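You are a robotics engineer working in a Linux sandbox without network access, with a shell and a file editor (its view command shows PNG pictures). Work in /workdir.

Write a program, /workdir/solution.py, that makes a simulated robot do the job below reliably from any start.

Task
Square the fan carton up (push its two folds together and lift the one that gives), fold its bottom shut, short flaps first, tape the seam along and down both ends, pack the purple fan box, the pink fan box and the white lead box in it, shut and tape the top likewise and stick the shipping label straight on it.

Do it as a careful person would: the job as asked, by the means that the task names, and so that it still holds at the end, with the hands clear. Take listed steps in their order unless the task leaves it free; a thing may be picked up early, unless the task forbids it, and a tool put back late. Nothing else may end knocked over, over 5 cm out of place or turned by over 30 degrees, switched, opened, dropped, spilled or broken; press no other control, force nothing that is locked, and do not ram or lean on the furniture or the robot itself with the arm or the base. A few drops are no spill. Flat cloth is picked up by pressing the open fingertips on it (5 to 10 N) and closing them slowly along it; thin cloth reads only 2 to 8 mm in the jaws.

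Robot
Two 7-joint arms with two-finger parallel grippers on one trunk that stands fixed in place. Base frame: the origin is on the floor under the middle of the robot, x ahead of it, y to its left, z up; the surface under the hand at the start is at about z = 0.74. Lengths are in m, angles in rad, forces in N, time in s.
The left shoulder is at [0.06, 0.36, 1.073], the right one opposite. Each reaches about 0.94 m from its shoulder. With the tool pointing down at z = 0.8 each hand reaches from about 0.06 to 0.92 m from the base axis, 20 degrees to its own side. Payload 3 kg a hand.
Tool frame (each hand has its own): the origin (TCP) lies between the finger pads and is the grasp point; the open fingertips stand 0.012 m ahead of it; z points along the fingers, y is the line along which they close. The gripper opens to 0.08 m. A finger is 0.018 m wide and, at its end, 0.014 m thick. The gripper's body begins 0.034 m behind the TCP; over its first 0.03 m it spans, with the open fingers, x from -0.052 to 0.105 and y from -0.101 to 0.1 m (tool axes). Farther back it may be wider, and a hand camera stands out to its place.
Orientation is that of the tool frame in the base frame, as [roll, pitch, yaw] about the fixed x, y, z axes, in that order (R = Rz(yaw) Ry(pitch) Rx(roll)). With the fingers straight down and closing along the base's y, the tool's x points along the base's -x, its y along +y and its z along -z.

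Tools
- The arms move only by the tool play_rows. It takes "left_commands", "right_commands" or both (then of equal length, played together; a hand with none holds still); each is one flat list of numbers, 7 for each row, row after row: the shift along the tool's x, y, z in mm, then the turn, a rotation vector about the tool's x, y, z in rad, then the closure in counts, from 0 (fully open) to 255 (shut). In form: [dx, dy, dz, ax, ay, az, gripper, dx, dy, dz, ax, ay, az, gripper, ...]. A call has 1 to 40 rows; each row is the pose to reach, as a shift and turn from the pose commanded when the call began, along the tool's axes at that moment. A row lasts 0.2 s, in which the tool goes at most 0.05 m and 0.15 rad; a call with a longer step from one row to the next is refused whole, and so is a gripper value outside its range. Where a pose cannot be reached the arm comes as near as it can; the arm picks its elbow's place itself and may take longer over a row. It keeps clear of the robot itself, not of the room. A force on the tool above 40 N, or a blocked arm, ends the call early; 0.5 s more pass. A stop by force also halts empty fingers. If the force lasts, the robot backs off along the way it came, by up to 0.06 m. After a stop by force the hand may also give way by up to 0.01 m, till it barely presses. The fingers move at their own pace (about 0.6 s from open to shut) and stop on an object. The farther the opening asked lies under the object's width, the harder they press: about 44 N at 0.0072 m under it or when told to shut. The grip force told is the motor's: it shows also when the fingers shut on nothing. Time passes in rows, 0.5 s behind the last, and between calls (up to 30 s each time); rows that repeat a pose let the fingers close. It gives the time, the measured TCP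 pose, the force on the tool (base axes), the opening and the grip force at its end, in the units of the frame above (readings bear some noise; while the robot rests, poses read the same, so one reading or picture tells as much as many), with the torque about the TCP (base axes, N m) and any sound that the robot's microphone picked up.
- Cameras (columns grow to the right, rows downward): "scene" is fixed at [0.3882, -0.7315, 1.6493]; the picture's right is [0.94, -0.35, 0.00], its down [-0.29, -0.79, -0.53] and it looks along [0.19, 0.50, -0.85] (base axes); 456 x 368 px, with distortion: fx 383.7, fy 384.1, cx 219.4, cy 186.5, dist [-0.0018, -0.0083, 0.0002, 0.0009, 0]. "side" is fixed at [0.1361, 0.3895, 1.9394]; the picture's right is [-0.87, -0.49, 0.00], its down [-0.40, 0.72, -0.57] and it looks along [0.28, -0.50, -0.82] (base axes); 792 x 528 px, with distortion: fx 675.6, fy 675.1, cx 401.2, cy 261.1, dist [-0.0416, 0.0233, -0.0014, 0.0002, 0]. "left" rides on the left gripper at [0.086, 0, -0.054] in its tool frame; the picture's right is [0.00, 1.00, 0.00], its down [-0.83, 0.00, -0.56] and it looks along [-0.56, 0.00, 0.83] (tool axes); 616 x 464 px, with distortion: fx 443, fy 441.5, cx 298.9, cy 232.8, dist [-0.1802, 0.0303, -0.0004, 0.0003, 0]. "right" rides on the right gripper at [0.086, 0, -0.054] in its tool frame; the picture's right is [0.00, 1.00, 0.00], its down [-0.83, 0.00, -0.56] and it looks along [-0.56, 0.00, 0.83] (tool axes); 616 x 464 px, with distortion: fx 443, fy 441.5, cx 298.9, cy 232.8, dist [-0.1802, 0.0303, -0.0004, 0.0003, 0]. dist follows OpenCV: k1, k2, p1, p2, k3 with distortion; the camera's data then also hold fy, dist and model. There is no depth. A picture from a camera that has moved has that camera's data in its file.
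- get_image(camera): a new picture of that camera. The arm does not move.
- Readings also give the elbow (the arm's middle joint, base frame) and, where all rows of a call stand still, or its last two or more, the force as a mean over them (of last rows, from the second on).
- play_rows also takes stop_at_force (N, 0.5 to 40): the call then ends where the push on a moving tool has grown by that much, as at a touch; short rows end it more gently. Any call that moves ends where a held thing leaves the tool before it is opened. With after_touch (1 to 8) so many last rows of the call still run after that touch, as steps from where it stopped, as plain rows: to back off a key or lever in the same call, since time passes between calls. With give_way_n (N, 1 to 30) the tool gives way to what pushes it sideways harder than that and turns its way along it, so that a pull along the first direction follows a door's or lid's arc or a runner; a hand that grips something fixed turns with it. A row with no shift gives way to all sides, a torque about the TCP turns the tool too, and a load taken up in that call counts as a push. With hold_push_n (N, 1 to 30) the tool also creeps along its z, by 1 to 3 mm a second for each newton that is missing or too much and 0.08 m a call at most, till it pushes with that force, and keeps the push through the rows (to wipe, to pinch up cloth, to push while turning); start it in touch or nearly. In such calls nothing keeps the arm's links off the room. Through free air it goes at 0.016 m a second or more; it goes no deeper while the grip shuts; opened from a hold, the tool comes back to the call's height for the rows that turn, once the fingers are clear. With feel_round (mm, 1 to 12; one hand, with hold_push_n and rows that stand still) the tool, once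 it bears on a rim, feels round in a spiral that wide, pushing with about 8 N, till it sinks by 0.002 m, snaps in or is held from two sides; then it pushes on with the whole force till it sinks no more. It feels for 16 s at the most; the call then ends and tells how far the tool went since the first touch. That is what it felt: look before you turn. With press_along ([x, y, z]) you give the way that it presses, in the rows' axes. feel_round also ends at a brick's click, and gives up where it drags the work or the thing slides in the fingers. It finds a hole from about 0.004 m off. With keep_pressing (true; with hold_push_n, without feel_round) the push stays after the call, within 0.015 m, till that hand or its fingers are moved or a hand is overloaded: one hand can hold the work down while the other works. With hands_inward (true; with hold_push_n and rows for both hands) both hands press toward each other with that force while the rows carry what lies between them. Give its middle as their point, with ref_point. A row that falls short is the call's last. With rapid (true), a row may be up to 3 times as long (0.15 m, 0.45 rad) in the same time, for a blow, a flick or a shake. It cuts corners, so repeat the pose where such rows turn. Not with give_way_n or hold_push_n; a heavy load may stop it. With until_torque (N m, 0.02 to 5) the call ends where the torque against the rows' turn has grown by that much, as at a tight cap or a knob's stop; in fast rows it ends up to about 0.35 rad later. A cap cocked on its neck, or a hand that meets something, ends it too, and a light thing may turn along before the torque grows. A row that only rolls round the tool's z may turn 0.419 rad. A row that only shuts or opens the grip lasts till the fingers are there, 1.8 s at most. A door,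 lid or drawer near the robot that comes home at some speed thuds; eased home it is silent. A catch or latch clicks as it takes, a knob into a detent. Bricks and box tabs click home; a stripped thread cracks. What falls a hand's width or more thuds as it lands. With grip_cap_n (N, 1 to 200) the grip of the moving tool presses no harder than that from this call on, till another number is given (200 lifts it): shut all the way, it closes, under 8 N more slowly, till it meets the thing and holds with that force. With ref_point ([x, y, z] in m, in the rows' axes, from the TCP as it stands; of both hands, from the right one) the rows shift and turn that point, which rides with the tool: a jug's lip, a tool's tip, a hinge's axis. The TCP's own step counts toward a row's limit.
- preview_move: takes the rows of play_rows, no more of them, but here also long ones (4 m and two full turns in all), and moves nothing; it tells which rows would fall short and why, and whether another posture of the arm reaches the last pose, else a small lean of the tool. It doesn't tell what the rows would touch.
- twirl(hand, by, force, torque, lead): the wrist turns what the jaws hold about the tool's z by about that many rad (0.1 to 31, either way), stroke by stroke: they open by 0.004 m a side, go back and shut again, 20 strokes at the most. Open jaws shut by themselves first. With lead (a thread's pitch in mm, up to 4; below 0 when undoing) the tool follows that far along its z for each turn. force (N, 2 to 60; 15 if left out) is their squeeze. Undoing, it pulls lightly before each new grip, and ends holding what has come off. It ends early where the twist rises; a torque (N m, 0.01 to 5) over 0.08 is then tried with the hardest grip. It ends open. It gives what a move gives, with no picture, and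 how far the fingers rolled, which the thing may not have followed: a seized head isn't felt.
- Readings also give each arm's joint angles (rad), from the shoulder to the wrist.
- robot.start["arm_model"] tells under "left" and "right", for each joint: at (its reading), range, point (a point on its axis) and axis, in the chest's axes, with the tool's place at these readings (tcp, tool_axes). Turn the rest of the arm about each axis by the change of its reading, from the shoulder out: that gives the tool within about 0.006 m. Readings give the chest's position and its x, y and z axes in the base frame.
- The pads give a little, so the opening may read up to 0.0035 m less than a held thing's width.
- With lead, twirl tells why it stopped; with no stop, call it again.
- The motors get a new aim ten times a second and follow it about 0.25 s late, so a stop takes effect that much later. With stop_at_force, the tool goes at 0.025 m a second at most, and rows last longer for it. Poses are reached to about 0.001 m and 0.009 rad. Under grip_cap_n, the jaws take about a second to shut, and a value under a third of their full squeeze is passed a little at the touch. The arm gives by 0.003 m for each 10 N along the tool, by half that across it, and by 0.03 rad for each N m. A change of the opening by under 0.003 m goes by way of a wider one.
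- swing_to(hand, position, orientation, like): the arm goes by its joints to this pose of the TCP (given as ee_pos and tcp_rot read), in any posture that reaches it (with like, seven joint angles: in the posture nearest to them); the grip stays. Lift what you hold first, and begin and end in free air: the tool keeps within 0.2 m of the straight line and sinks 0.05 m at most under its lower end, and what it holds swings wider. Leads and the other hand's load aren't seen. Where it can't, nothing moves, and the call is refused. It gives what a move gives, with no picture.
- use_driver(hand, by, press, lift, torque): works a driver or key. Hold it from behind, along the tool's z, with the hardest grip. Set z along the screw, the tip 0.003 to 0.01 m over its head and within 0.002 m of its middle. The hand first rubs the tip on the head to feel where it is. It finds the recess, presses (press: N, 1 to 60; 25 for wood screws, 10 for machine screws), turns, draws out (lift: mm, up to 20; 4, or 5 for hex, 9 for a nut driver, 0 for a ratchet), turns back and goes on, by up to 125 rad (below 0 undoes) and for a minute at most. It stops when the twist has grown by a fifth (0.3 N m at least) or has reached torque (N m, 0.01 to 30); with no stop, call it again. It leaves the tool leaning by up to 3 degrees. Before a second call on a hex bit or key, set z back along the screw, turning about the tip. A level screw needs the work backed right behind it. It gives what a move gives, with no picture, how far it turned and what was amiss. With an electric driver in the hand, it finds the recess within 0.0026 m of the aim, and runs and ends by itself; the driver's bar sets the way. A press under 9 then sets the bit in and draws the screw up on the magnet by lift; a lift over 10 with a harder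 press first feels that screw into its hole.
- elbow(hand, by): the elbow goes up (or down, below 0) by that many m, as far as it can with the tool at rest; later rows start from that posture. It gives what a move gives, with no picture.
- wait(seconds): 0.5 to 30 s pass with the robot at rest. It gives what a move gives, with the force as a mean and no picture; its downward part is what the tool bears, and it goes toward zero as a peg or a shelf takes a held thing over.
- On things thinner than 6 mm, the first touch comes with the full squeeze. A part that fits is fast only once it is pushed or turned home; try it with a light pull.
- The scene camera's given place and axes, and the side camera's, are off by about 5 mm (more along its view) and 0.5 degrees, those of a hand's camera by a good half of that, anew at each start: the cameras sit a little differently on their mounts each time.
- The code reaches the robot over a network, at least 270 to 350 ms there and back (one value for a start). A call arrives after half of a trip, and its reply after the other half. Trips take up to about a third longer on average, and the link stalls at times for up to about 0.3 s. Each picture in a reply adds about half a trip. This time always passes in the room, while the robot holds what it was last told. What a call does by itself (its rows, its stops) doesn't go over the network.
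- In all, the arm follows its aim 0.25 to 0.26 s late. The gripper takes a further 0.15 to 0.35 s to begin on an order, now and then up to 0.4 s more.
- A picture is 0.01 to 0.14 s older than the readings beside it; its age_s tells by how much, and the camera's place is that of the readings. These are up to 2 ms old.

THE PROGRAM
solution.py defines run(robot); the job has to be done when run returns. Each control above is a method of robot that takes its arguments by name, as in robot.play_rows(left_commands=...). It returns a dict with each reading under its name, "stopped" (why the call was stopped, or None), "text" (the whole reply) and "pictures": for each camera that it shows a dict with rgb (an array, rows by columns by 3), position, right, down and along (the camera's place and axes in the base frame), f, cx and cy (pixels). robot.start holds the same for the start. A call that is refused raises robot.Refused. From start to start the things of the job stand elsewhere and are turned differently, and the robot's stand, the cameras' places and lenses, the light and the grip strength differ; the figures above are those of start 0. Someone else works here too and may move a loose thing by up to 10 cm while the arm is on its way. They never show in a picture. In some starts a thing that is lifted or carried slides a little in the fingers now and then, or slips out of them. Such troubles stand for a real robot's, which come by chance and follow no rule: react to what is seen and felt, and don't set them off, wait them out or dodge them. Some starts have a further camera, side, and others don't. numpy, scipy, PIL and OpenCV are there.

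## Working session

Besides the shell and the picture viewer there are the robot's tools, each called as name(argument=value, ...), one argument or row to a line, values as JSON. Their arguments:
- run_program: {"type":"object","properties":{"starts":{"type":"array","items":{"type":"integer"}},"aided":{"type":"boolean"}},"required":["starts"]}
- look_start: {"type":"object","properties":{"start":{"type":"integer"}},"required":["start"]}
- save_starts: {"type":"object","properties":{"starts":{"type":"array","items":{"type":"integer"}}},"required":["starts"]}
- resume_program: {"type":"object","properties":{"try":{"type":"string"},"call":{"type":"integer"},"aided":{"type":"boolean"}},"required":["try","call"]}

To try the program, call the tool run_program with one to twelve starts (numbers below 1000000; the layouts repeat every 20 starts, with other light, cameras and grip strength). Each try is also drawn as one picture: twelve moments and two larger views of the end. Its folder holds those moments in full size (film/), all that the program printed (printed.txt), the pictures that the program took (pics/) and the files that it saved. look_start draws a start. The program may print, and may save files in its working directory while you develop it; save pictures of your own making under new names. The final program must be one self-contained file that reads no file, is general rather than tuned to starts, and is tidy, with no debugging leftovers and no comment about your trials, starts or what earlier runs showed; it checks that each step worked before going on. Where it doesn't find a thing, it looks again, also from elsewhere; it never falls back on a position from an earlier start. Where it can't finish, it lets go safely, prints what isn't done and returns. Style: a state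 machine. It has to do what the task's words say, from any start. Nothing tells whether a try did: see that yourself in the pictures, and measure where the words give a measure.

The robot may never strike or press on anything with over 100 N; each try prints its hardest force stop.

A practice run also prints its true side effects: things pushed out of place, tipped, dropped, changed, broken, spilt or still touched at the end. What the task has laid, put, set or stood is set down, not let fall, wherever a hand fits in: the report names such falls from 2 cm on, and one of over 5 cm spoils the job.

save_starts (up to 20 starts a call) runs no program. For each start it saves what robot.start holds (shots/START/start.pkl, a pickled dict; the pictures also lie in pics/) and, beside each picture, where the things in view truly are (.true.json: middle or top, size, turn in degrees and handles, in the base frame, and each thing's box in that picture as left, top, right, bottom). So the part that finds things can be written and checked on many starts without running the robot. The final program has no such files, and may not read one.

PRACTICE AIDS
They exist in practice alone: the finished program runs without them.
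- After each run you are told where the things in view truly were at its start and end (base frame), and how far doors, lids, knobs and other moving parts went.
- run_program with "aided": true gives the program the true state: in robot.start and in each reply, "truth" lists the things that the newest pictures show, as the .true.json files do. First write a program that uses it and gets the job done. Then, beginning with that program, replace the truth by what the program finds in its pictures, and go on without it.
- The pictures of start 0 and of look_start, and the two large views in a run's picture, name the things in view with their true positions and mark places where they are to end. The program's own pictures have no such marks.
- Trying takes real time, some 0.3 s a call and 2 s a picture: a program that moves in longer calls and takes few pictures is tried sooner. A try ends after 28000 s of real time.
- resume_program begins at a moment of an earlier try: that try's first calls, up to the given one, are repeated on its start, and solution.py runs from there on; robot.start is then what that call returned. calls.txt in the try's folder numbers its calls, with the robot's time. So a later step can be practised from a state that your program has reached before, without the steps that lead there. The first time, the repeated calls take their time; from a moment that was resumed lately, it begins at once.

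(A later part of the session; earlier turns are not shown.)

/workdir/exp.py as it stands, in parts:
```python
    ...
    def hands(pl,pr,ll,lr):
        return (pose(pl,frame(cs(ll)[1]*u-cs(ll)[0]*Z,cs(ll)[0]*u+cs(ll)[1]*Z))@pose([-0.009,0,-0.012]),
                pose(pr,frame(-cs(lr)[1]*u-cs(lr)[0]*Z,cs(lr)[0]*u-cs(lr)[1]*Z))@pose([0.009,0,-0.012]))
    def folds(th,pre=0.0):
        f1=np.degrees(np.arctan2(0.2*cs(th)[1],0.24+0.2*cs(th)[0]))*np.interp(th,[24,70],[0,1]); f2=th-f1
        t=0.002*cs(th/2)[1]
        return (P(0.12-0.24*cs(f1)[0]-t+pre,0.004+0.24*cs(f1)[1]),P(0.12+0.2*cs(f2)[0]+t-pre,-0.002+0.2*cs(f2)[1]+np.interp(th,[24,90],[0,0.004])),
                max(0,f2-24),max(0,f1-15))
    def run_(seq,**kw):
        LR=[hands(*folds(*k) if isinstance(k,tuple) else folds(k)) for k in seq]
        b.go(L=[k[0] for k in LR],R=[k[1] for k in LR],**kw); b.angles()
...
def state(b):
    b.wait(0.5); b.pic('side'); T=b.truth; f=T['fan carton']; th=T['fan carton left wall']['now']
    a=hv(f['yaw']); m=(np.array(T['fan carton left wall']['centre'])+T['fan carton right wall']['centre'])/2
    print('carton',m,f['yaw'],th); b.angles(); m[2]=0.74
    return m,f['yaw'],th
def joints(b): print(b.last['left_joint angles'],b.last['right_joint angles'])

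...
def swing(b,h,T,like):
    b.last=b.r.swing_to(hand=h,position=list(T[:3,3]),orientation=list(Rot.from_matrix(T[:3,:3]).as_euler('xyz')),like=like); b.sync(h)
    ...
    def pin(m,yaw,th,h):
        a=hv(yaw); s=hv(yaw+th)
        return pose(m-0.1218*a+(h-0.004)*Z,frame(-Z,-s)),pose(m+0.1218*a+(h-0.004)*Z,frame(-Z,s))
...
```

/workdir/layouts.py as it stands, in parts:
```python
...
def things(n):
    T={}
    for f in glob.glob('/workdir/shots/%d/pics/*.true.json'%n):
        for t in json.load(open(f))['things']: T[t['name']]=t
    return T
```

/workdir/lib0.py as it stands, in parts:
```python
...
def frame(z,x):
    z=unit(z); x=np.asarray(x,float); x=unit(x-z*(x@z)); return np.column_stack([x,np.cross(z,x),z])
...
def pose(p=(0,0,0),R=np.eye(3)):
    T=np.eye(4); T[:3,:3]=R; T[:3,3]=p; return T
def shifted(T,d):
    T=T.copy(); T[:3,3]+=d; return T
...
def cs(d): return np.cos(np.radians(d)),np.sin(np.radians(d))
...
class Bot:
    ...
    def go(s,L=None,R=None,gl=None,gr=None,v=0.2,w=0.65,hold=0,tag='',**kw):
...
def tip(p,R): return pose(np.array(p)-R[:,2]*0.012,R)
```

```bash
cd /workdir; cat exp.py; cat dev.py; cat mk.sh; cat logs.py; cat mont.py; ls runs; ls runs/020*/ runs/020*/film
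```

```text
def stand(b,c,u):
    w=np.cross(Z,u)
    P=lambda a,h,d=0: c+a*u+h*Z+d*w
    R0=frame(-Z,u)
    b.go(L=tip(P(-0.137,0.15),R0),R=tip(P(0.337,0.15),R0),gl=130,gr=130)
    b.go(L=tip(P(-0.137,0.004),R0),R=tip(P(0.337,0.005),R0),v=0.1,tag='low')
    def hands(pl,pr,ll,lr):
        return (pose(pl,frame(cs(ll)[1]*u-cs(ll)[0]*Z,cs(ll)[0]*u+cs(ll)[1]*Z))@pose([-0.009,0,-0.012]),
                pose(pr,frame(-cs(lr)[1]*u-cs(lr)[0]*Z,cs(lr)[0]*u-cs(lr)[1]*Z))@pose([0.009,0,-0.012]))
    def folds(th,pre=0.0):
        f1=np.degrees(np.arctan2(0.2*cs(th)[1],0.24+0.2*cs(th)[0]))*np.interp(th,[24,70],[0,1]); f2=th-f1
        t=0.002*cs(th/2)[1]
        return (P(0.12-0.24*cs(f1)[0]-t+pre,0.004+0.24*cs(f1)[1]),P(0.12+0.2*cs(f2)[0]+t-pre,-0.002+0.2*cs(f2)[1]+np.interp(th,[24,90],[0,0.004])),
                max(0,f2-24),max(0,f1-15))
    def run_(seq,**kw):
        LR=[hands(*folds(*k) if isinstance(k,tuple) else folds(k)) for k in seq]
        b.go(L=[k[0] for k in LR],R=[k[1] for k in LR],**kw); b.angles()
    run_([(2,.0115)],v=0.02,hold=2)
    run_([(4,.0115),(7,.010),(12,.005),(17,.003),(24,.002)],v=0.04,tag='24')
    run_(list(np.linspace(24,132,19)[1:]),v=0.06,tag='132')
    run_([(135,0.003)],v=0.02,hold=2,tag='135')
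    b.pic('side')
    pl,pr,ll,lr=folds(135,0.003); up=Z*0.07
    LR=[hands(pl+up*s,pr+up*s,ll+(90-ll)*s,lr+(90-lr)*s) for s in (0.25,0.5,0.75,1)]
    b.go(L=[k[0] for k in LR],R=[k[1] for k in LR],v=0.06,w=0.4,tag='level'); b.angles(); b.pic('side')
    m=(pl+pr)/2+up; L,R=LR[-1]
    b.go(L=[turned(L,u,-a,m) for a in range(15,91,15)],R=[turned(R,u,-a,m) for a in range(15,91,15)],w=0.4,tag='rolled'); b.angles(); b.pic('side')
    print(b.last['left_joint angles'],b.last['right_joint angles'])
    d=-Z*(m[2]-0.74-0.160)
    b.go(L=shifted(b.T['left'],d),R=shifted(b.T['right'],d),v=0.06,tag='lower'); b.angles()
    b.go(L=shifted(b.T['left'],-Z*0.02),R=shifted(b.T['right'],-Z*0.02),stop_at_force=2,tag='down'); b.angles()
    for k in range(4):
        b.go(L=shifted(b.T['left'],-u*0.02),R=shifted(b.T['right'],u*0.02),v=0.03,hold=2); b.angles()
    b.pic('side')
    b.go(L=shifted(b.T['left'],-u*0.03+Z*0.06),R=shifted(b.T['right'],u*0.03+Z*0.06),v=0.05); b.angles()
    b.wait(5); b.angles(); b.pic('side','scene')

def hv(yaw): return np.array([*cs(yaw),0])
def state(b):
    b.wait(0.5); b.pic('side'); T=b.truth; f=T['fan carton']; th=T['fan carton left wall']['now']
    a=hv(f['yaw']); m=(np.array(T['fan carton left wall']['centre'])+T['fan carton right wall']['centre'])/2
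    print('carton',m,f['yaw'],th); b.angles(); m[2]=0.74
    return m,f['yaw'],th
def joints(b): print(b.last['left_joint angles'],b.last['right_joint angles'])

def at(p,R,tool): return pose(np.array(p)-R@tool,R)
def swing(b,h,T,like):
    b.last=b.r.swing_to(hand=h,position=list(T[:3,3]),orientation=list(Rot.from_matrix(T[:3,:3]).as_euler('xyz')),like=like); b.sync(h)
def square(b,goal,gyaw):
    m,yaw,th=state(b)
    def pin(m,yaw,th,h):
        a=hv(yaw); s=hv(yaw+th)
        return pose(m-0.1218*a+(h-0.004)*Z,frame(-Z,-s)),pose(m+0.1218*a+(h-0.004)*Z,frame(-Z,s))
    L,R=pin(m,yaw,th,0.36)
    b.go(L=shifted(b.T['left'],Z*0.17),R=shifted(b.T['right'],Z*0.17))
    swing(b,'left',shifted(L,Y*0.1),[0.3,0.1,0.3,1.85,0,1.2,0.3])
    b.go(L=L,R=R,gl=100,gr=100); joints(b)
    L,R=pin(m,yaw,th,0.289); b.go(L=L,R=R,v=0.1); b.go(gl=255,gr=255,hold=2,tag='pinch'); b.angles()
    P=[pin(m,yaw,th,0.299)]+[pin(m+(goal-m)*s,yaw+(gyaw-yaw)*s,th+(90-th)*s,0.299) for s in (0.25,0.5,0.75,1)]
    b.go(L=[p[0] for p in P],R=[p[1] for p in P],v=0.08,w=0.3,hold=3,tag='sq'); b.angles()
    L,R=pin(goal,gyaw,90,0.289); b.go(L=L,R=R,v=0.04,tag='down'); b.go(gl=100,gr=100,hold=2)
    L,R=pin(goal,gyaw,90,0.34); b.go(L=L,R=R); return state(b)
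def arc(h,n,phi,r): 
    c,s=cs(phi); return h+r*(s*n+c*Z)+0.002*(s*Z-c*n)

def shut(b,m,e,H):
    s=np.cross(Z,e); P=lambda x,y,z: m+x*e+y*s+z*Z
    def short(sg,side,phi,r,out=0):
        R=frame(-Z,side*s); n=-sg*e; k=np.sign(R[:,1]@n)
        return at(arc(P(sg*0.1218,-side*0.025,H-0.004),n,phi,r)-out*n,R,[0,k*np.interp(phi,[89,91],[0.054,0.040]),0.012])
    def both(seq,**kw): b.go(L=[short(1,1,*k) for k in seq],R=[short(-1,-1,*k) for k in seq],**kw); b.angles()
    both([(0,0.135,0.015)],gl=0,gr=0); joints(b)
    both([(0,0.08,0.015)]+[(p,np.interp(p,[0,45,85],[0.08,0.07,0.056])) for p in (0,15,30,45,60,75,85)]+[(p,np.interp(p,[95,150],[0.042,0.036])) for p in (95,110,125,140,150,158)],v=0.06,hold=3,tag='short')
    b.go(L=shifted(b.T['left'],Z*0.19),R=shifted(b.T['right'],Z*0.19),v=0.1); b.angles()
    RA=frame(-Z,-e); sa=np.sign(RA[:,1]@s)
    A=lambda phi,r,out=0: at(arc(P(0.06,-0.1018,H),s,phi,r)-out*s,RA,[0,sa*0.054,0.012])
    B=lambda phi,r,out=0: at(arc(P(-0.07,0.1018,H),-s,phi,r)+out*s,RA,[0,sa*0.04,0.012])
    b.go(L=[shifted(b.T['left'],s*0.15),B(0,0.14,0.06),B(0,0.14,0.02)],R=[shifted(b.T['right'],-s*0.15),A(0,0.14,0.06),A(0,0.14,0.02)]); joints(b)
    seq=[(0,0),(8,12),(18,30),(30,50),(45,68),(60,82),(75,88),(85,88),(90,88)]
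    b.go(L=[B(0,0.075,0.02)]+[B(p,np.interp(p,[0,45,90],[0.075,0.07,0.062])) for p,q in seq],R=[A(0,0.075,0.02)]+[A(q,np.interp(q,[0,45,90],[0.075,0.062,0.035])) for p,q in seq],v=0.06,hold=2,tag='long'); b.angles()
    b.go(L=shifted(b.T['left'],-0.003*Z),v=0.02,hold=2); b.angles()
    b.go(R=shifted(b.T['right'],0.1*Z-0.1*s)); b.pic('side'); b.angles()
GRIP=pose((-0.182,0.033,0),np.diag([-1.,1,-1]))
def fetch(b):
    a=np.array([*cs(-5),0]); l=np.cross(Z,a); roll=np.array([0.556,-0.524,0.769])+0.035*a+0.009*l
    H=pose(roll+0.107*a-0.060*l,frame(Z,a))@GRIP
    b.go(R=[shifted(H,Z*0.27),shifted(H,Z*0.1)],gr=90)
    b.go(R=H,v=0.1); b.go(gr=255,hold=3,tag='grip')
    b.go(R=shifted(H,Z*0.35)); return H
def run(robot):
    b=Bot(robot)
    stand(b,np.array([0.466,-0.114,0.74]),np.array([*cs(-80),0]))
    m,yaw,th=square(b,np.array([0.54,-0.19,0.74]),-170)
    shut(b,m,-hv(yaw),0.203)
    fetch(b); m,yaw,th=state(b)

_run=run
def run(robot):
    import pickle, zlib, builtins, traceback
    class Proxy:
        def __init__(s):
            s.Refused=robot.Refused; s.old=[]; s.f=open('log.pkl','wb'); s.n=0
            if REPLAY:
                with open('/workdir/runs/%s/log.pkl'%REPLAY[0],'rb') as f:
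                    for i in range(REPLAY[1]+1): s.old.append(pickle.load(f))
                s.start=s.unpack(s.old[0][2])
            else: s.start=robot.start
            s.keep('start',{},s.start)
        def unpack(s,b): return pickle.loads(b)
        def keep(s,name,kw,r): pickle.dump((name,kw,pickle.dumps(r)),s.f); s.f.flush()
        def __getattr__(s,name):
            def call(**kw):
                s.n+=1
                if s.n<len(s.old):
                    nm,k,r=s.old[s.n]; r=s.unpack(r)
                    if nm!=name: raise SystemExit('replay diverged at %d: %s was %s'%(s.n,name,nm))
                    for a in kw:
                        if a.endswith('commands') and (a not in k or len(k[a])!=len(kw[a]) or np.abs(np.array(k[a])-kw[a]).max()>0.05): _print('replay differs at',s.n)
                else:
                    try: r=getattr(robot,name)(**kw)
                    except robot.Refused as e: r=str(e)
                s.keep(name,kw,r)
                if isinstance(r,str): raise robot.Refused(r)
                return r
            return call
    _print=builtins.print
    px=Proxy()
    def quiet(*a,**k):
        if px.n>=len(px.old): _print('#%d'%px.n,*a,**k)
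    globals()['print']=quiet
    try: _run(px)
    except Abort: print('ABORT')
#!/bin/bash
cd /workdir
{ cat ${SRC:-lib0.py kin.py exp.py}; if [ -n "$1" ]; then echo "REPLAY=('$(basename $(ls -d runs/$1*))',$2)"; else echo "REPLAY=None"; fi; cat dev.py; } > solution.py
python3 -m py_compile solution.py
exec(open('/workdir/lib0.py').read()); exec(open('/workdir/kin.py').read())
import glob
def load(run):
    f=open(glob.glob('/workdir/runs/%s*/log.pkl'%run)[0],'rb'); out=[]
    while True:
        try: n,kw,r=pickle.load(f)
        except EOFError: return out
        out.append((n,kw,pickle.loads(r)))
def meas(r,h): return pose(r[h+'_ee_pos'],Rot.from_euler('xyz',r[h+'_tcp_rot']).as_matrix())
#!/usr/bin/env python3
"""mont.py out cols width files..."""
import sys,cv2,numpy as np,os
out,cols,w=sys.argv[1],int(sys.argv[2]),int(sys.argv[3]); ims=[]
for f in sys.argv[4:]:
    crop=None
    if '@' in f: f,c=f.split('@'); crop=list(map(int,c.split(',')))
    im=cv2.imread(f.rstrip('~'))
    if f.endswith('~'): im=im[::-1,::-1].copy()
    if crop: im=im[crop[1]:crop[3],crop[0]:crop[2]]
    im=cv2.resize(im,(w,int(im.shape[0]*w/im.shape[1])),interpolation=cv2.INTER_AREA if w<im.shape[1] else cv2.INTER_CUBIC)
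    cv2.putText(im,os.path.basename(f)[:-4],(3,14),0,0.5,(0,255,255),1); ims.append(im)
h=max(i.shape[0] for i in ims); ims=[np.vstack([i,np.zeros((h-i.shape[0],w,3),np.uint8)]) for i in ims]
while len(ims)%cols: ims.append(np.zeros_like(ims[0]))
cv2.imwrite('/workdir/v/'+out+'.jpg',np.vstack([np.hstack(ims[i:i+cols]) for i in range(0,len(ims),cols)]),[1,92])
002_start0
003_start4
004_start6
005_start6
006_start6
007_start6
008_start6
009_start6
010_start6
011_start6
012_start6
013_start6
014_start6
015_start6
016_start6
017_start6
018_start6
019_start6
020_start6
runs/020_start6/:
calls.txt
film
film.png
log.pkl
pics
printed.txt
solution.py

runs/020_start6/film:
00_53s.png
01_53s.png
02_54s.png
03_54s.png
04_54s.png
05_64s.png
06_64s.png
07_70s.png
08_70s.png
09_70s.png
10_72s.png
11_72s.png
```

```bash
cd /workdir; cat runs/020*/printed.txt; cat runs/020*/calls.txt | tail -15; ./mont.py a 3 520 runs/020*/film/{03,05,06,07,09,11}*.png; python3 -c "
exec(open('layouts.py').read())
" ; cat layouts.py
```

```text
#24 carton [ 0.474 -0.165  0.891] -129.0 113.2
#24       btf=0.7 lw=113.2 [([0.376, -0.137, 0.891], -129.0, 90)]
#25 [59]  L [0.435, 0.024, 1.122] e1/0 F[0.4, -0.2, 0.3] g39.7 R [0.505, -0.39, 1.122] e2/0 F[-0.3, -0.4, -0.7] g39.1
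#27 [70]  L [0.55, -0.07, 1.096] e1/0 F[-0.3, 0.1, -0.7] g48.3 R [0.398, -0.259, 1.097] e2/0 F[0.6, 0.2, 0.2] g49.2
#27 [0.41, 0.325, 0.363, 1.592, -0.119, 1.248, 0.518] [0.07, -0.648, 0.195, 2.601, 0.126, 1.182, -2.691]
#28    !! stopped in row 4 (left hand): the force on the tool passed its limit at 43 N (the readings are from after the stop); the commanded pose is now the measured one
#28 [72]  L [0.552, -0.072, 1.05] e25/2 F[-1.4, 0.4, 4.3] g48.3 R [0.397, -0.259, 1.029] e4/0 F[0.4, -0.1, 0.2] g49.2
#28       btf=0.7 fbf=-1.5 ftf=-1.9 lbf=-7.5 ltf=-1.4 lw=92.1 rbf=-1 [([0.438, -0.14, 0.891], -117.0, 90)]
#29 ABORT
15 41.7 s play_rows
16 43.8 s play_rows
17 45.8 s play_rows
18 46.1 s get_image
19 48.6 s play_rows
20 54.4 s wait
21 54.8 s get_image
22 53.8 s get_image
23 55.6 s wait
24 55.9 s get_image
25 58.7 s play_rows
26 63.8 s swing_to
27 69.8 s play_rows
28 71.7 s play_rows
29 72.0 s get_image
import json,glob
def things(n):
    T={}
    for f in glob.glob('/workdir/shots/%d/pics/*.true.json'%n):
        for t in json.load(open(f))['things']: T[t['name']]=t
    return T
```

View /workdir/v/a.jpg

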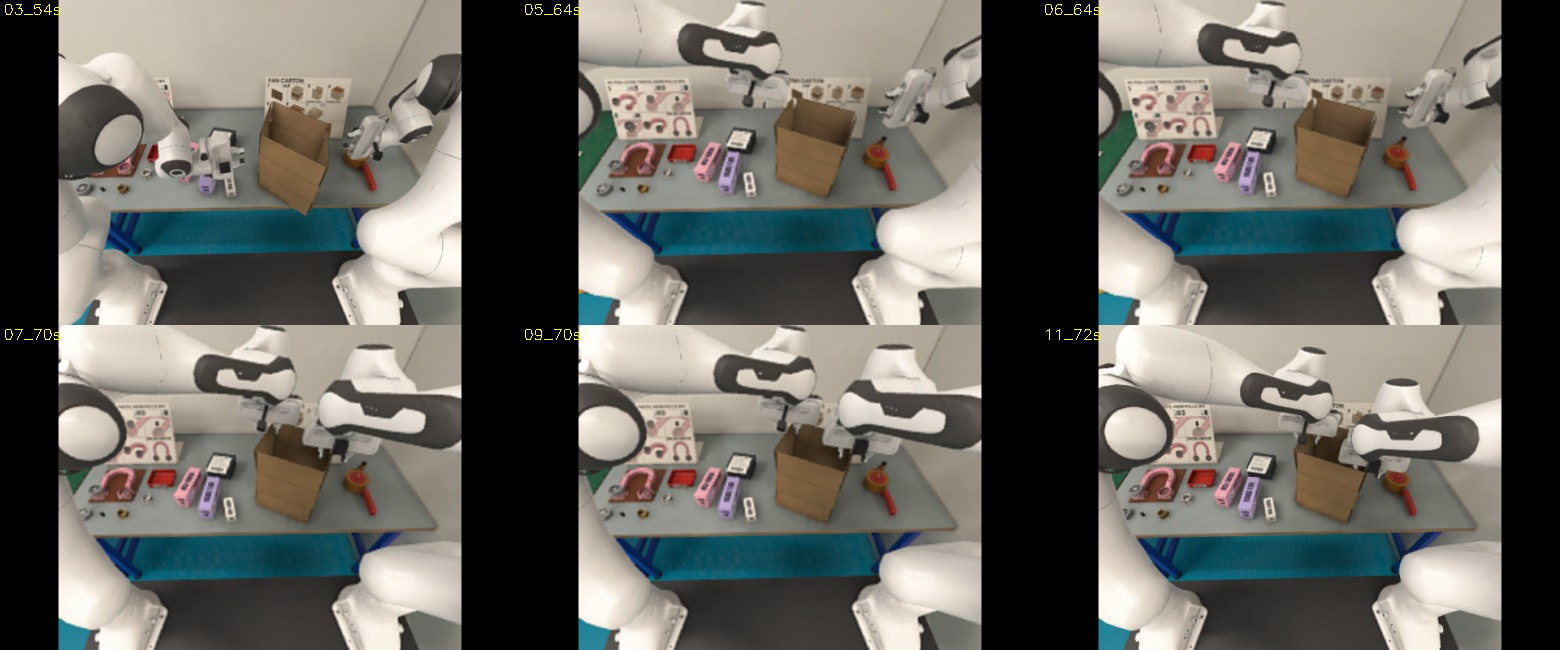

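View /workdir/start0/pics/000_side.png

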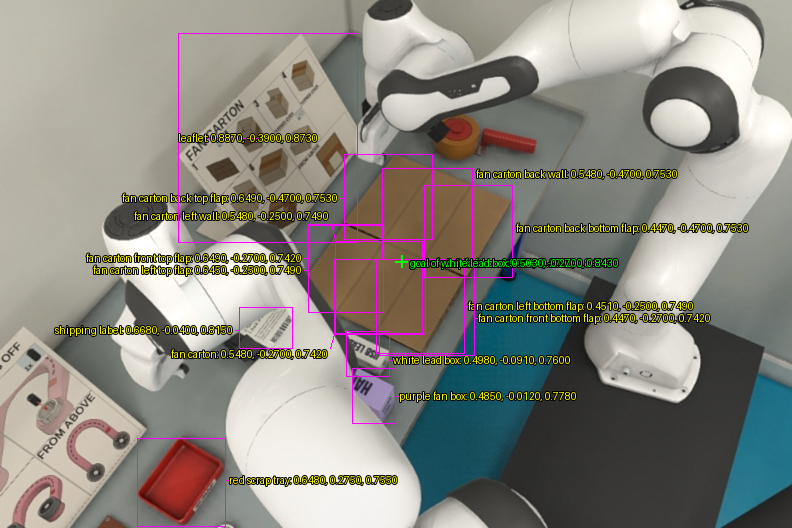

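```bash
cd /workdir; ls -t v | head -40; ls runs/002*/pics runs/003*/pics runs/015*/pics runs/016*/pics | grep png | tr '\n' ' '; cat exp_gun.py; cat runs/016*/printed.txt | head -40; python3 -c "
exec(open('layouts.py').read())
T=things(6)
for k,t in T.items():
    if any(w in k for w in ('tape','gun','label','fan','lead','leaf')): print(t)
" | cut -c1-400
```

```text
a.jpg
g.jpg
g.png
b.jpg
c.jpg
scene1.jpg
scene0.jpg
side1.jpg
side0.jpg
000_left.png 000_right.png 000_scene.png 000_side.png 003_right.png 006_right.png 008_right.png 010_right.png 014_right.png 017_right.png 020_right.png 022_right.png 026_left.png 029_left.png 031_left.png 000_left.png 000_right.png 000_scene.png 000_side.png 002_scene.png 003_side.png 005_scene.png 006_side.png 007_left.png 008_right.png 000_left.png 000_right.png 000_scene.png 000_side.png 002_right.png 009_right.png 010_side.png 016_left.png 017_side.png 023_left.png 034_left.png 042_left.png 051_left.png 054_left.png 055_side.png 000_left.png 000_right.png 000_scene.png 000_side.png 012_left.png 018_left.png 031_left.png 040_left.png 048_left.png 052_left.png 053_side.png GRIP=pose((-0.182,0.033,0),np.diag([-1.,1,-1]))
def run(robot):
    b=Bot(robot)
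    a=np.array([*cs(-5),0]); l=np.cross(Z,a); roll=np.array([0.556,-0.524,0.769])+0.035*a+0.009*l
    G0=pose(roll+0.107*a-0.060*l,frame(Z,a)); H=G0@GRIP
    b.go(R=shifted(H,Z*0.12),gr=90)
    b.go(R=H,v=0.1); b.go(gr=255,hold=3,tag='grip'); print(b.last['right_grasp_force'])
    b.go(R=shifted(H,Z*0.1),v=0.08); b.wait(1); print(b.last['right_force'],b.last['right_moment'])
    def G(x,z,al,y=-0.19): return pose((x,y,z),rot(Y,al)@frame(-Y,-Z))@GRIP
    b.go(L=pose((0.5,0.25,1.0),DOWN),R=[shifted(H,Z*0.3+Y*0.1),G(0.60,0.83,0)]); b.wait(1); print(b.last['right_force'],b.last['right_moment'],b.last['right_joint angles'])
    b.look('left',(0.54,-0.19,0.78),0.24,-90,20)
    b.go(R=G(0.60,0.778,0),v=0.1); b.go(R=G(0.60,0.755,0),stop_at_force=4,tag='touch')
    z=(b.meas('right')@inv(GRIP))[2,3]; print(z)
    def st(tag): b.wait(0.6); print(tag,(b.meas('right')@inv(GRIP))[:3,3],b.last['right_force'],b.last['right_moment'],b.last['right_finger_gap'])
    b.verbose=False
    b.go(R=G(0.60,z-0.002,0),v=0.02); st('press'); b.pic('left')
    for x in (0.59,0.58,0.56,0.54,0.52):
        b.go(R=G(x,z-0.002,0),v=0.04); st(x)
    b.pic('left')
    for al in (15,30,38):
        b.go(R=G(0.52,z-0.002,al),w=0.3); st(al)
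    b.pic('left')
    for x,h in ((0.51,0.005),(0.49,0.01),(0.48,0.02)):
        b.go(R=G(x,z+h,38),v=0.04); st(x)
    b.pic('left')
    b.go(R=G(0.48,z+0.08,0),v=0.04); st('up'); b.pic('left','side')
#1 [3]  R [0.514, -0.538, 0.888] e1/0 F[-0.4, 0.0, -0.1] g52.1
#2 [5]  R [0.514, -0.539, 0.769] e1/0 F[0.0, -0.4, 0.6] g52.1
#3 [7] grip R [0.514, -0.539, 0.768] e1/0 F[0.3, 0.4, 2.0] g22.0
#3 32.8
#4 [9]  R [0.512, -0.538, 0.87] e2/1 F[-0.9, 0.2, -3.6] g22.0
#5 [-0.1, -0.1, -4.4] [-0.07, 0.22, -0.03]
#6 [16]  L [0.5, 0.25, 1.0] e1/0 F[-0.3, 0.6, 0.4] g79.8 R [0.633, -0.19, 1.011] e1/0 F[-0.3, 0.2, -4.3] g22.0
#7 [-0.1, -0.2, -4.0] [0.0, 0.06, 0.0] [-0.105, 0.442, 0.037, 2.011, 1.508, 1.6, 0.684]
#8 [23]  L [0.542, -0.066, 0.867] e3/0 F[-0.1, 0.3, -0.1] g79.8
#10 [24]  R [0.634, -0.192, 0.96] e2/0 F[0.5, -0.7, -3.9] g22.0
#11    !! stopped in row 1 (right hand): the force on the tool changed by as much as was asked; the commanded pose now lies on the row's line, as far along as the tool got
#11 [26] touch R [0.634, -0.191, 0.948] e1/0 F[-1.0, -0.7, -3.5] g22.0
#11 0.7660694311397486
#13 press [ 0.5998 -0.19    0.7658] [1.3, -0.3, 5.9] [-0.15, 0.26, 0.02] 0.022
#16 0.59 [ 0.5898 -0.1897  0.7656] [1.3, 0.3, 7.5] [-0.01, 0.25, -0.03] 0.022
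#18 0.58 [ 0.5799 -0.1887  0.7658] [1.0, -0.1, 6.8] [-0.02, 0.27, 0.0] 0.022
#20 0.56 [ 0.5603 -0.19    0.7659] [2.4, -1.3, 6.7] [-0.1, 0.23, 0.02] 0.022
#22 0.54 [ 0.5403 -0.1898  0.7663] [1.6, 0.1, 4.3] [-0.05, 0.21, 0.0] 0.022
#24 0.52 [ 0.5195 -0.1897  0.7661] [0.4, 0.5, 4.9] [-0.04, 0.29, 0.01] 0.022
#27 15 [ 0.5164 -0.19    0.7659] [-0.2, 0.0, 2.2] [-0.12, 0.68, 0.02] 0.022
#29 30 [ 0.5167 -0.19    0.7659] [0.3, -1.8, 3.2] [-0.24, 0.7, 0.15] 0.0222
#31 38 [ 0.5167 -0.19    0.766 ] [1.2, 0.0, 2.0] [-0.04, 0.65, 0.05] 0.0222
#34 0.51 [ 0.5089 -0.1903  0.7707] [-0.3, -0.5, -4.8] [-0.02, -0.09, -0.01] 0.0219
#36 0.49 [ 0.4889 -0.1895  0.7743] [0.8, -0.4, -4.5] [-0.02, -0.12, -0.01] 0.0219
#38 0.48 [ 0.4792 -0.1899  0.7842] [0.1, 0.8, -3.8] [-0.01, -0.13, -0.01] 0.0219
#41 up [ 0.4787 -0.1906  0.8445] [0.2, -0.2, -3.9] [0.02, 0.11, -0.02] 0.0219
{'name': 'fan carton', 'centre': [0.466, -0.114, 0.742], 'size': [0.24, 0.101, 0.004], 'yaw': -80.0, 'tilt': 0, 'foot_top_z': [0.74, 0.743], 'box': [22, -22, 85, 94]}
{'name': 'purple fan box', 'centre': [0.504, 0.168, 0.778], 'size': [0.054, 0.178, 0.076], 'yaw': -97.0, 'tilt': 0, 'foot_top_z': [0.74, 0.816], 'box': [205, -28, 303, 238]}
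{'name': 'fan carton inside', 'top': [0.422, -0.122, 0.843], 'size': [0.228, 0.188], 'yaw': -80.0}
{'name': 'pink fan box', 'centre': [0.569, 0.271, 0.778], 'size': [0.054, 0.178, 0.076], 'yaw': 77.0, 'tilt': 0, 'foot_top_z': [0.74, 0.816], 'box': [320, 59, 473, 301]}
{'name': 'white lead box', 'centre': [0.448, 0.082, 0.76], 'size': [0.04, 0.1, 0.04], 'yaw': -79.0, 'tilt': 0, 'foot_top_z': [0.74, 0.78], 'box': [67, -31, 190, 108]}
{'name': 'shipping label', 'centre': [0.679, 0.138, 0.815], 'size': [0.092, 0.114, 0.0], 'yaw': -103.0, 'tilt': 0, 'foot_top_z': [0.814, 0.816], 'box': [168, 253, 289, 363]}
{'name': 'fan carton back top flap', 'centre': [0.601, -0.292, 0.753], 'handles': [[0.643, -0.285, 0.753]], 'moves': 'turns', 'axis': [-0.18, 0.98, 0.0], 'pivot': [0.551, -0.301, 0.753], 'now': 0.0, 'shut_open': [90.0, 0.0]}
{'name': 'label feeder', 'centre': [0.704, 0.132, 0.777], 'size': [0.12, 0.118, 0.075], 'yaw': -103.0, 'tilt': 0, 'foot_top_z': [0.74, 0.815], 'box': [153, 234, 296, 379]}
{'name': 'leaflet', 'centre': [0.853, -0.303, 0.873], 'size': [0.42, 0.193, 0.265], 'yaw': -93.0, 'tilt': 0, 'foot_top_z': [0.74, 1.005], 'box': [-37, 309, 71, 438]}
{'name': 'fan carton back wall', 'centre': [0.502, -0.31, 0.753], 'moves': 'turns', 'axis': [-0.98, -0.18, 0.0], 'pivot': [0.523, -0.429, 0.751], 'now': 178.0, 'shut_open': [90.0, 0.0]}
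{'name': 'fan carton front top flap', 'centre': [0.566, -0.096, 0.742], 'handles': [[0.607, -0.088, 0.742]], 'moves': 'turns', 'axis': [0.18, -0.98, 0.0], 'pivot': [0.516, -0.105, 0.742], 'now': 0.0, 'shut_open': [90.0, 0.0], 'box': [-1, 87, 116, 215]}
{'name': 'fan carton left top flap', 'centre': [0.558, -0.077, 0.749], 'handles': [[0.6, -0.069, 0.749]], 'moves': 'turns', 'axis': [-0.18, 0.98, -0.03], 'pivot': [0.508, -0.086, 0.749], 'now': 0.0, 'shut_open': [90.0, 0.0], 'box': [-39, 83, 113, 223]}
{'name': 'fan carton left wall', 'centre': [0.462, -0.094, 0.749], 'moves': 'turns', 'axis': [-0.98, -0.18, 0.0], 'pivot': [0.48, -0.192, 0.751], 'now': 2.0, 'shut_open': [90.0, 0.0], 'box': [-35, -21, 81, 117]}
{'name': 'fan carton back bottom flap', 'centre': [0.402, -0.328, 0.753], 'handles': [[0.367, -0.374, 0.753]], 'moves': 'turns', 'axis': [0.18, -0.98, 0.0], 'pivot': [0.452, -0.319, 0.753], 'now': 0.0, 'shut_open': [90.0, 0.0]}
```

```bash
cd /workdir; ./mont.py a 3 600 runs/002*/pics/{003,006,008,010,014,017,020,022}_right.png runs/016*/pics/012_left.png
```

```text
(no output)
```

View /workdir/v/a.jpg

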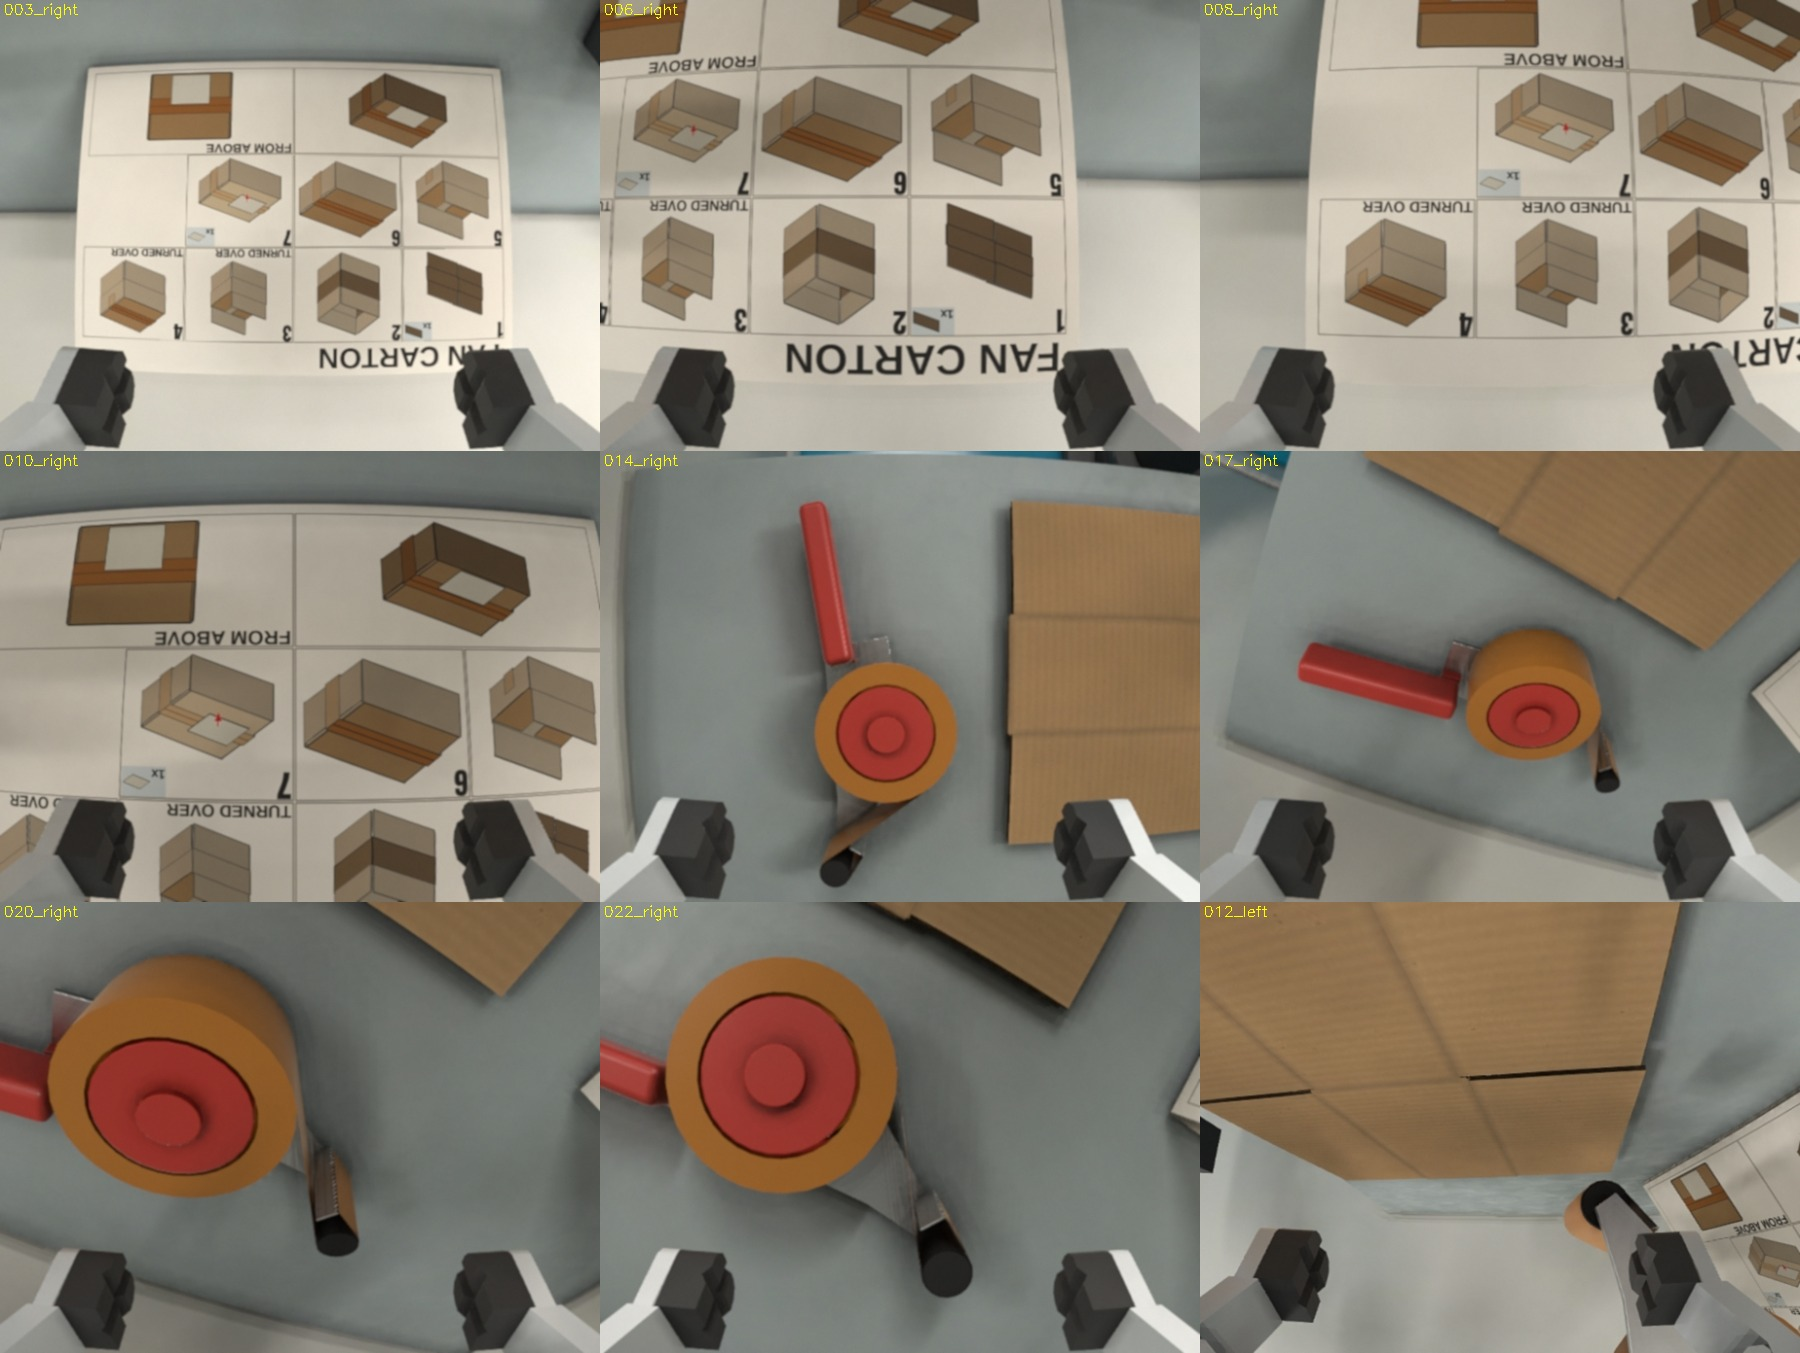

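```bash
cd /workdir; python3 - <<'E'
s=open('exp.py').read()
old=s[s.index("    L,R=pin(m,yaw,th,0.36)"):s.index("    L,R=pin(m,yaw,th,0.289); b.go(L=L,R=R,v=0.1)")]
new='''    L,R=pin(m,yaw,th,0.38)
    b.go(L=shifted(b.T['left'],Z*0.27+Y*0.1),R=shifted(b.T['right'],Z*0.2))
    swing(b,'left',shifted(L,Y*0.15+Z*0.1),[0.3,0.1,0.3,1.85,0,1.2,0.3])
    m,yaw,th=state(b); L,R=pin(m,yaw,th,0.38)
    b.go(L=L,R=R,gl=100,gr=100); joints(b)
'''
open('exp.py','w').write(s.replace(old,new))
E
./mk.sh 017 22
```

```text
(no output)
```

resume_program(
  try="017_start6",
  call=22,
  aided=true,
)

```text
start 6: the program ran to its end; ended at 59 s after 4 calls; force stops 0; side effects: none; picture: runs/021_start6/film.png
truly, at the start (base frame, m): fan carton middle [0.466, -0.114, 0.742], turned -80.0 degrees; purple fan box middle [0.504, 0.168, 0.778], turned -97.0 degrees; fan carton inside top [0.422, -0.122, 0.843], turned -80.0 degrees; pink fan box middle [0.569, 0.271, 0.778], turned 77.0 degrees; white lead box middle [0.448, 0.082, 0.76], turned -79.0 degrees; shipping label middle [0.679, 0.138, 0.815], turned -103.0 degrees; fan carton back top flap middle [0.601, -0.292, 0.753], turned to 0.0 degrees (shut 90.0, open 0.0); label feeder middle [0.704, 0.132, 0.777], turned -103.0 degrees; leaflet middle [0.853, -0.303, 0.873], turned -93.0 degrees; fan carton back wall middle [0.502, -0.31, 0.753], turned to 178.0 degrees (shut 90.0, open 0.0); fan carton front top flap middle [0.566, -0.096, 0.742], turned to 0.0 degrees (shut 90.0, open 0.0); fan carton left top flap middle [0.558, -0.077, 0.749], turned to 0.0 degrees (shut 90.0, open 0.0); new impeller middle [0.523, 0.465, 0.752], turned -90.0 degrees; fan carton left wall middle [0.462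, -0.094, 0.749], turned to 2.0 degrees (shut 90.0, open 0.0); red scrap tray middle [0.648, 0.425, 0.755], turned -90.0 degrees; fan carton back bottom flap middle [0.402, -0.328, 0.753], turned to 0.0 degrees (shut 90.0, open 0.0)
truly, at the end (base frame, m): fan carton middle [0.376, -0.137, 0.891], turned -129.0 degrees; purple fan box middle [0.504, 0.168, 0.778], turned -97.0 degrees; fan carton inside top [0.455, -0.201, 0.936], turned -129.0 degrees; pink fan box middle [0.569, 0.271, 0.778], turned 77.0 degrees; white lead box middle [0.448, 0.082, 0.76], turned -79.0 degrees; shipping label middle [0.679, 0.138, 0.815], turned -103.0 degrees; fan carton right bottom flap middle [0.398, -0.26, 0.989], turned to -0.0 degrees (shut 90.0, open 0.0); fan carton back bottom flap middle [0.571, -0.193, 0.993], turned to 0.0 degrees (shut 90.0, open 0.0); fan carton left bottom flap middle [0.55, -0.07, 0.989], turned to 0.0 degrees (shut 90.0, open 0.0); fan carton right wall middle [0.398, -0.26, 0.891], turned to 113.2 degrees (shut 90.0, open 0.0); fan carton front bottom flap middle [0.376, -0.137, 0.993], turned to 0.0 degrees (shut 90.0, open 0.0); fan carton back wall middle [0.571, -0.193, 0.891], turned to 66.8 degrees (shut 90.0, open 0.0); fan carton left wall middle [0.55, -0.07, 0.891], turned to 113.2 degrees (shut 90.0, open 0.0); fan carton right top flap middle [0.398, -0.26, 0.794], turned to -0.0 degrees (shut 90.0, open 0.0); red tape gun middle [0.556, -0.524, 0.769], turned -5.0 degrees; fan carton back top flap middle [0.571, -0.193, 0.79], turned to 1.1 degrees (shut 90.0, open 0.0)
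truly, parts that move: fan carton back top flap turns from 90 (shut) to 0 (open) degrees: 0 at the start, 0 to 1.1 on the way, 1.1 at the end; fan carton back wall turns from 90 (shut) to 0 (open) degrees: 178 at the start, 66.8 to 178 on the way, 66.8 at the end; fan carton front top flap turns from 90 (shut) to 0 (open) degrees: 0 at the start, 0 to 0.1 on the way, 0.1 at the end; fan carton left top flap turns from 90 (shut) to 0 (open) degrees: 0 at the start, 0 to 0 on the way, 0 at the end; fan carton left wall turns from 90 (shut) to 0 (open) degrees: 2 at the start, 2 to 113.2 on the way, 113.2 at the end; fan carton back bottom flap turns from 90 (shut) to 0 (open) degrees: 0 at the start, 0 to 0 on the way, 0 at the end; fan carton left bottom flap turns from 90 (shut) to 0 (open) degrees: 0 at the start, 0 to 0 on the way, 0 at the end; fan carton right bottom flap turns from 90 (shut) to 0 (open) degrees: -0 at the start, -0 to -0 on the way, -0 at the end
#24 carton [ 0.474 -0.165  0.891] -129.0 113.2
#24       btf=0.7 lw=113.2 [([0.376, -0.137, 0.891], -129.0, 90)]
#25    !! left hand out of reach, approached as far as the arm can: row 5 (row 5: joint 7 at its end (1 is at the shoulder); short by 0.013 m and 0.0 rad)
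#25 [58]  L [0.436, 0.083, 1.109] e121/0 F[0.5, 0.0, 0.3] g39.7 R [0.506, -0.39, 1.078] e74/0 F[-0.3, -0.2, -0.6] g39.1
#25       btf=1.1 lw=113.2 [([0.376, -0.137, 0.891], -129.0, 90)]
#26 ABORT
```

```bash
cd /workdir; python3 - <<'E'
s=open('exp.py').read()
s=s.replace("""    b.go(L=tip(P(-0.137,0.15),R0),R=tip(P(0.337,0.15),R0),gl=130,gr=130)
    b.go(L=tip(P(-0.137,0.004),R0),R=tip(P(0.337,0.005),R0),v=0.1,tag='low')
""","")
s=s.replace("cs(ll)[0]*u+cs(ll)[1]*Z))@pose([-0.009,0,-0.012])","-cs(ll)[0]*u-cs(ll)[1]*Z))@pose([0.009,0,-0.012])")
s=s.replace("max(0,f2-24),max(0,f1-15))","np.interp(f2,[24,45,80],[-16,5,50]),max(0,f1-15))")
s=s.replace("-t+pre,0.004+0.24*cs(f1)[1])","-t+pre-np.interp(th,[24,50],[0.0015,0]),0.003+0.24*cs(f1)[1])")
s=s.replace("    run_([(2,.0115)],v=0.02,hold=2)\n","""    L,R=hands(*folds(2,-0.008))
    b.go(L=shifted(L,Z*0.15),R=shifted(R,Z*0.15),gl=130,gr=130); b.go(L=L,R=R,v=0.1,tag='low')
    run_([(2,.0115)],v=0.02,hold=2,tag='pre')
""")
old=s[s.index("    b.go(L=shifted(b.T['left'],Z*0.27+Y*0.1)"):s.index("    L,R=pin(m,yaw,th,0.289); b.go(L=L,R=R,v=0.1)")]
new='''    b.go(L=shifted(b.T['left'],Z*0.2),R=shifted(b.T['right'],Z*0.2))
    b.go(L=[shifted(L,Y*0.1+Z*0.05),L],R=[pose(R[:3,3]-Y*0.1+Z*0.05,frame(-Z,-Y)),R],gl=100,gr=100); joints(b); state(b)
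'''
s=s.replace(old,new)
open('exp.py','w').write(s)
E
./mk.sh
```

```text
(no output)
```

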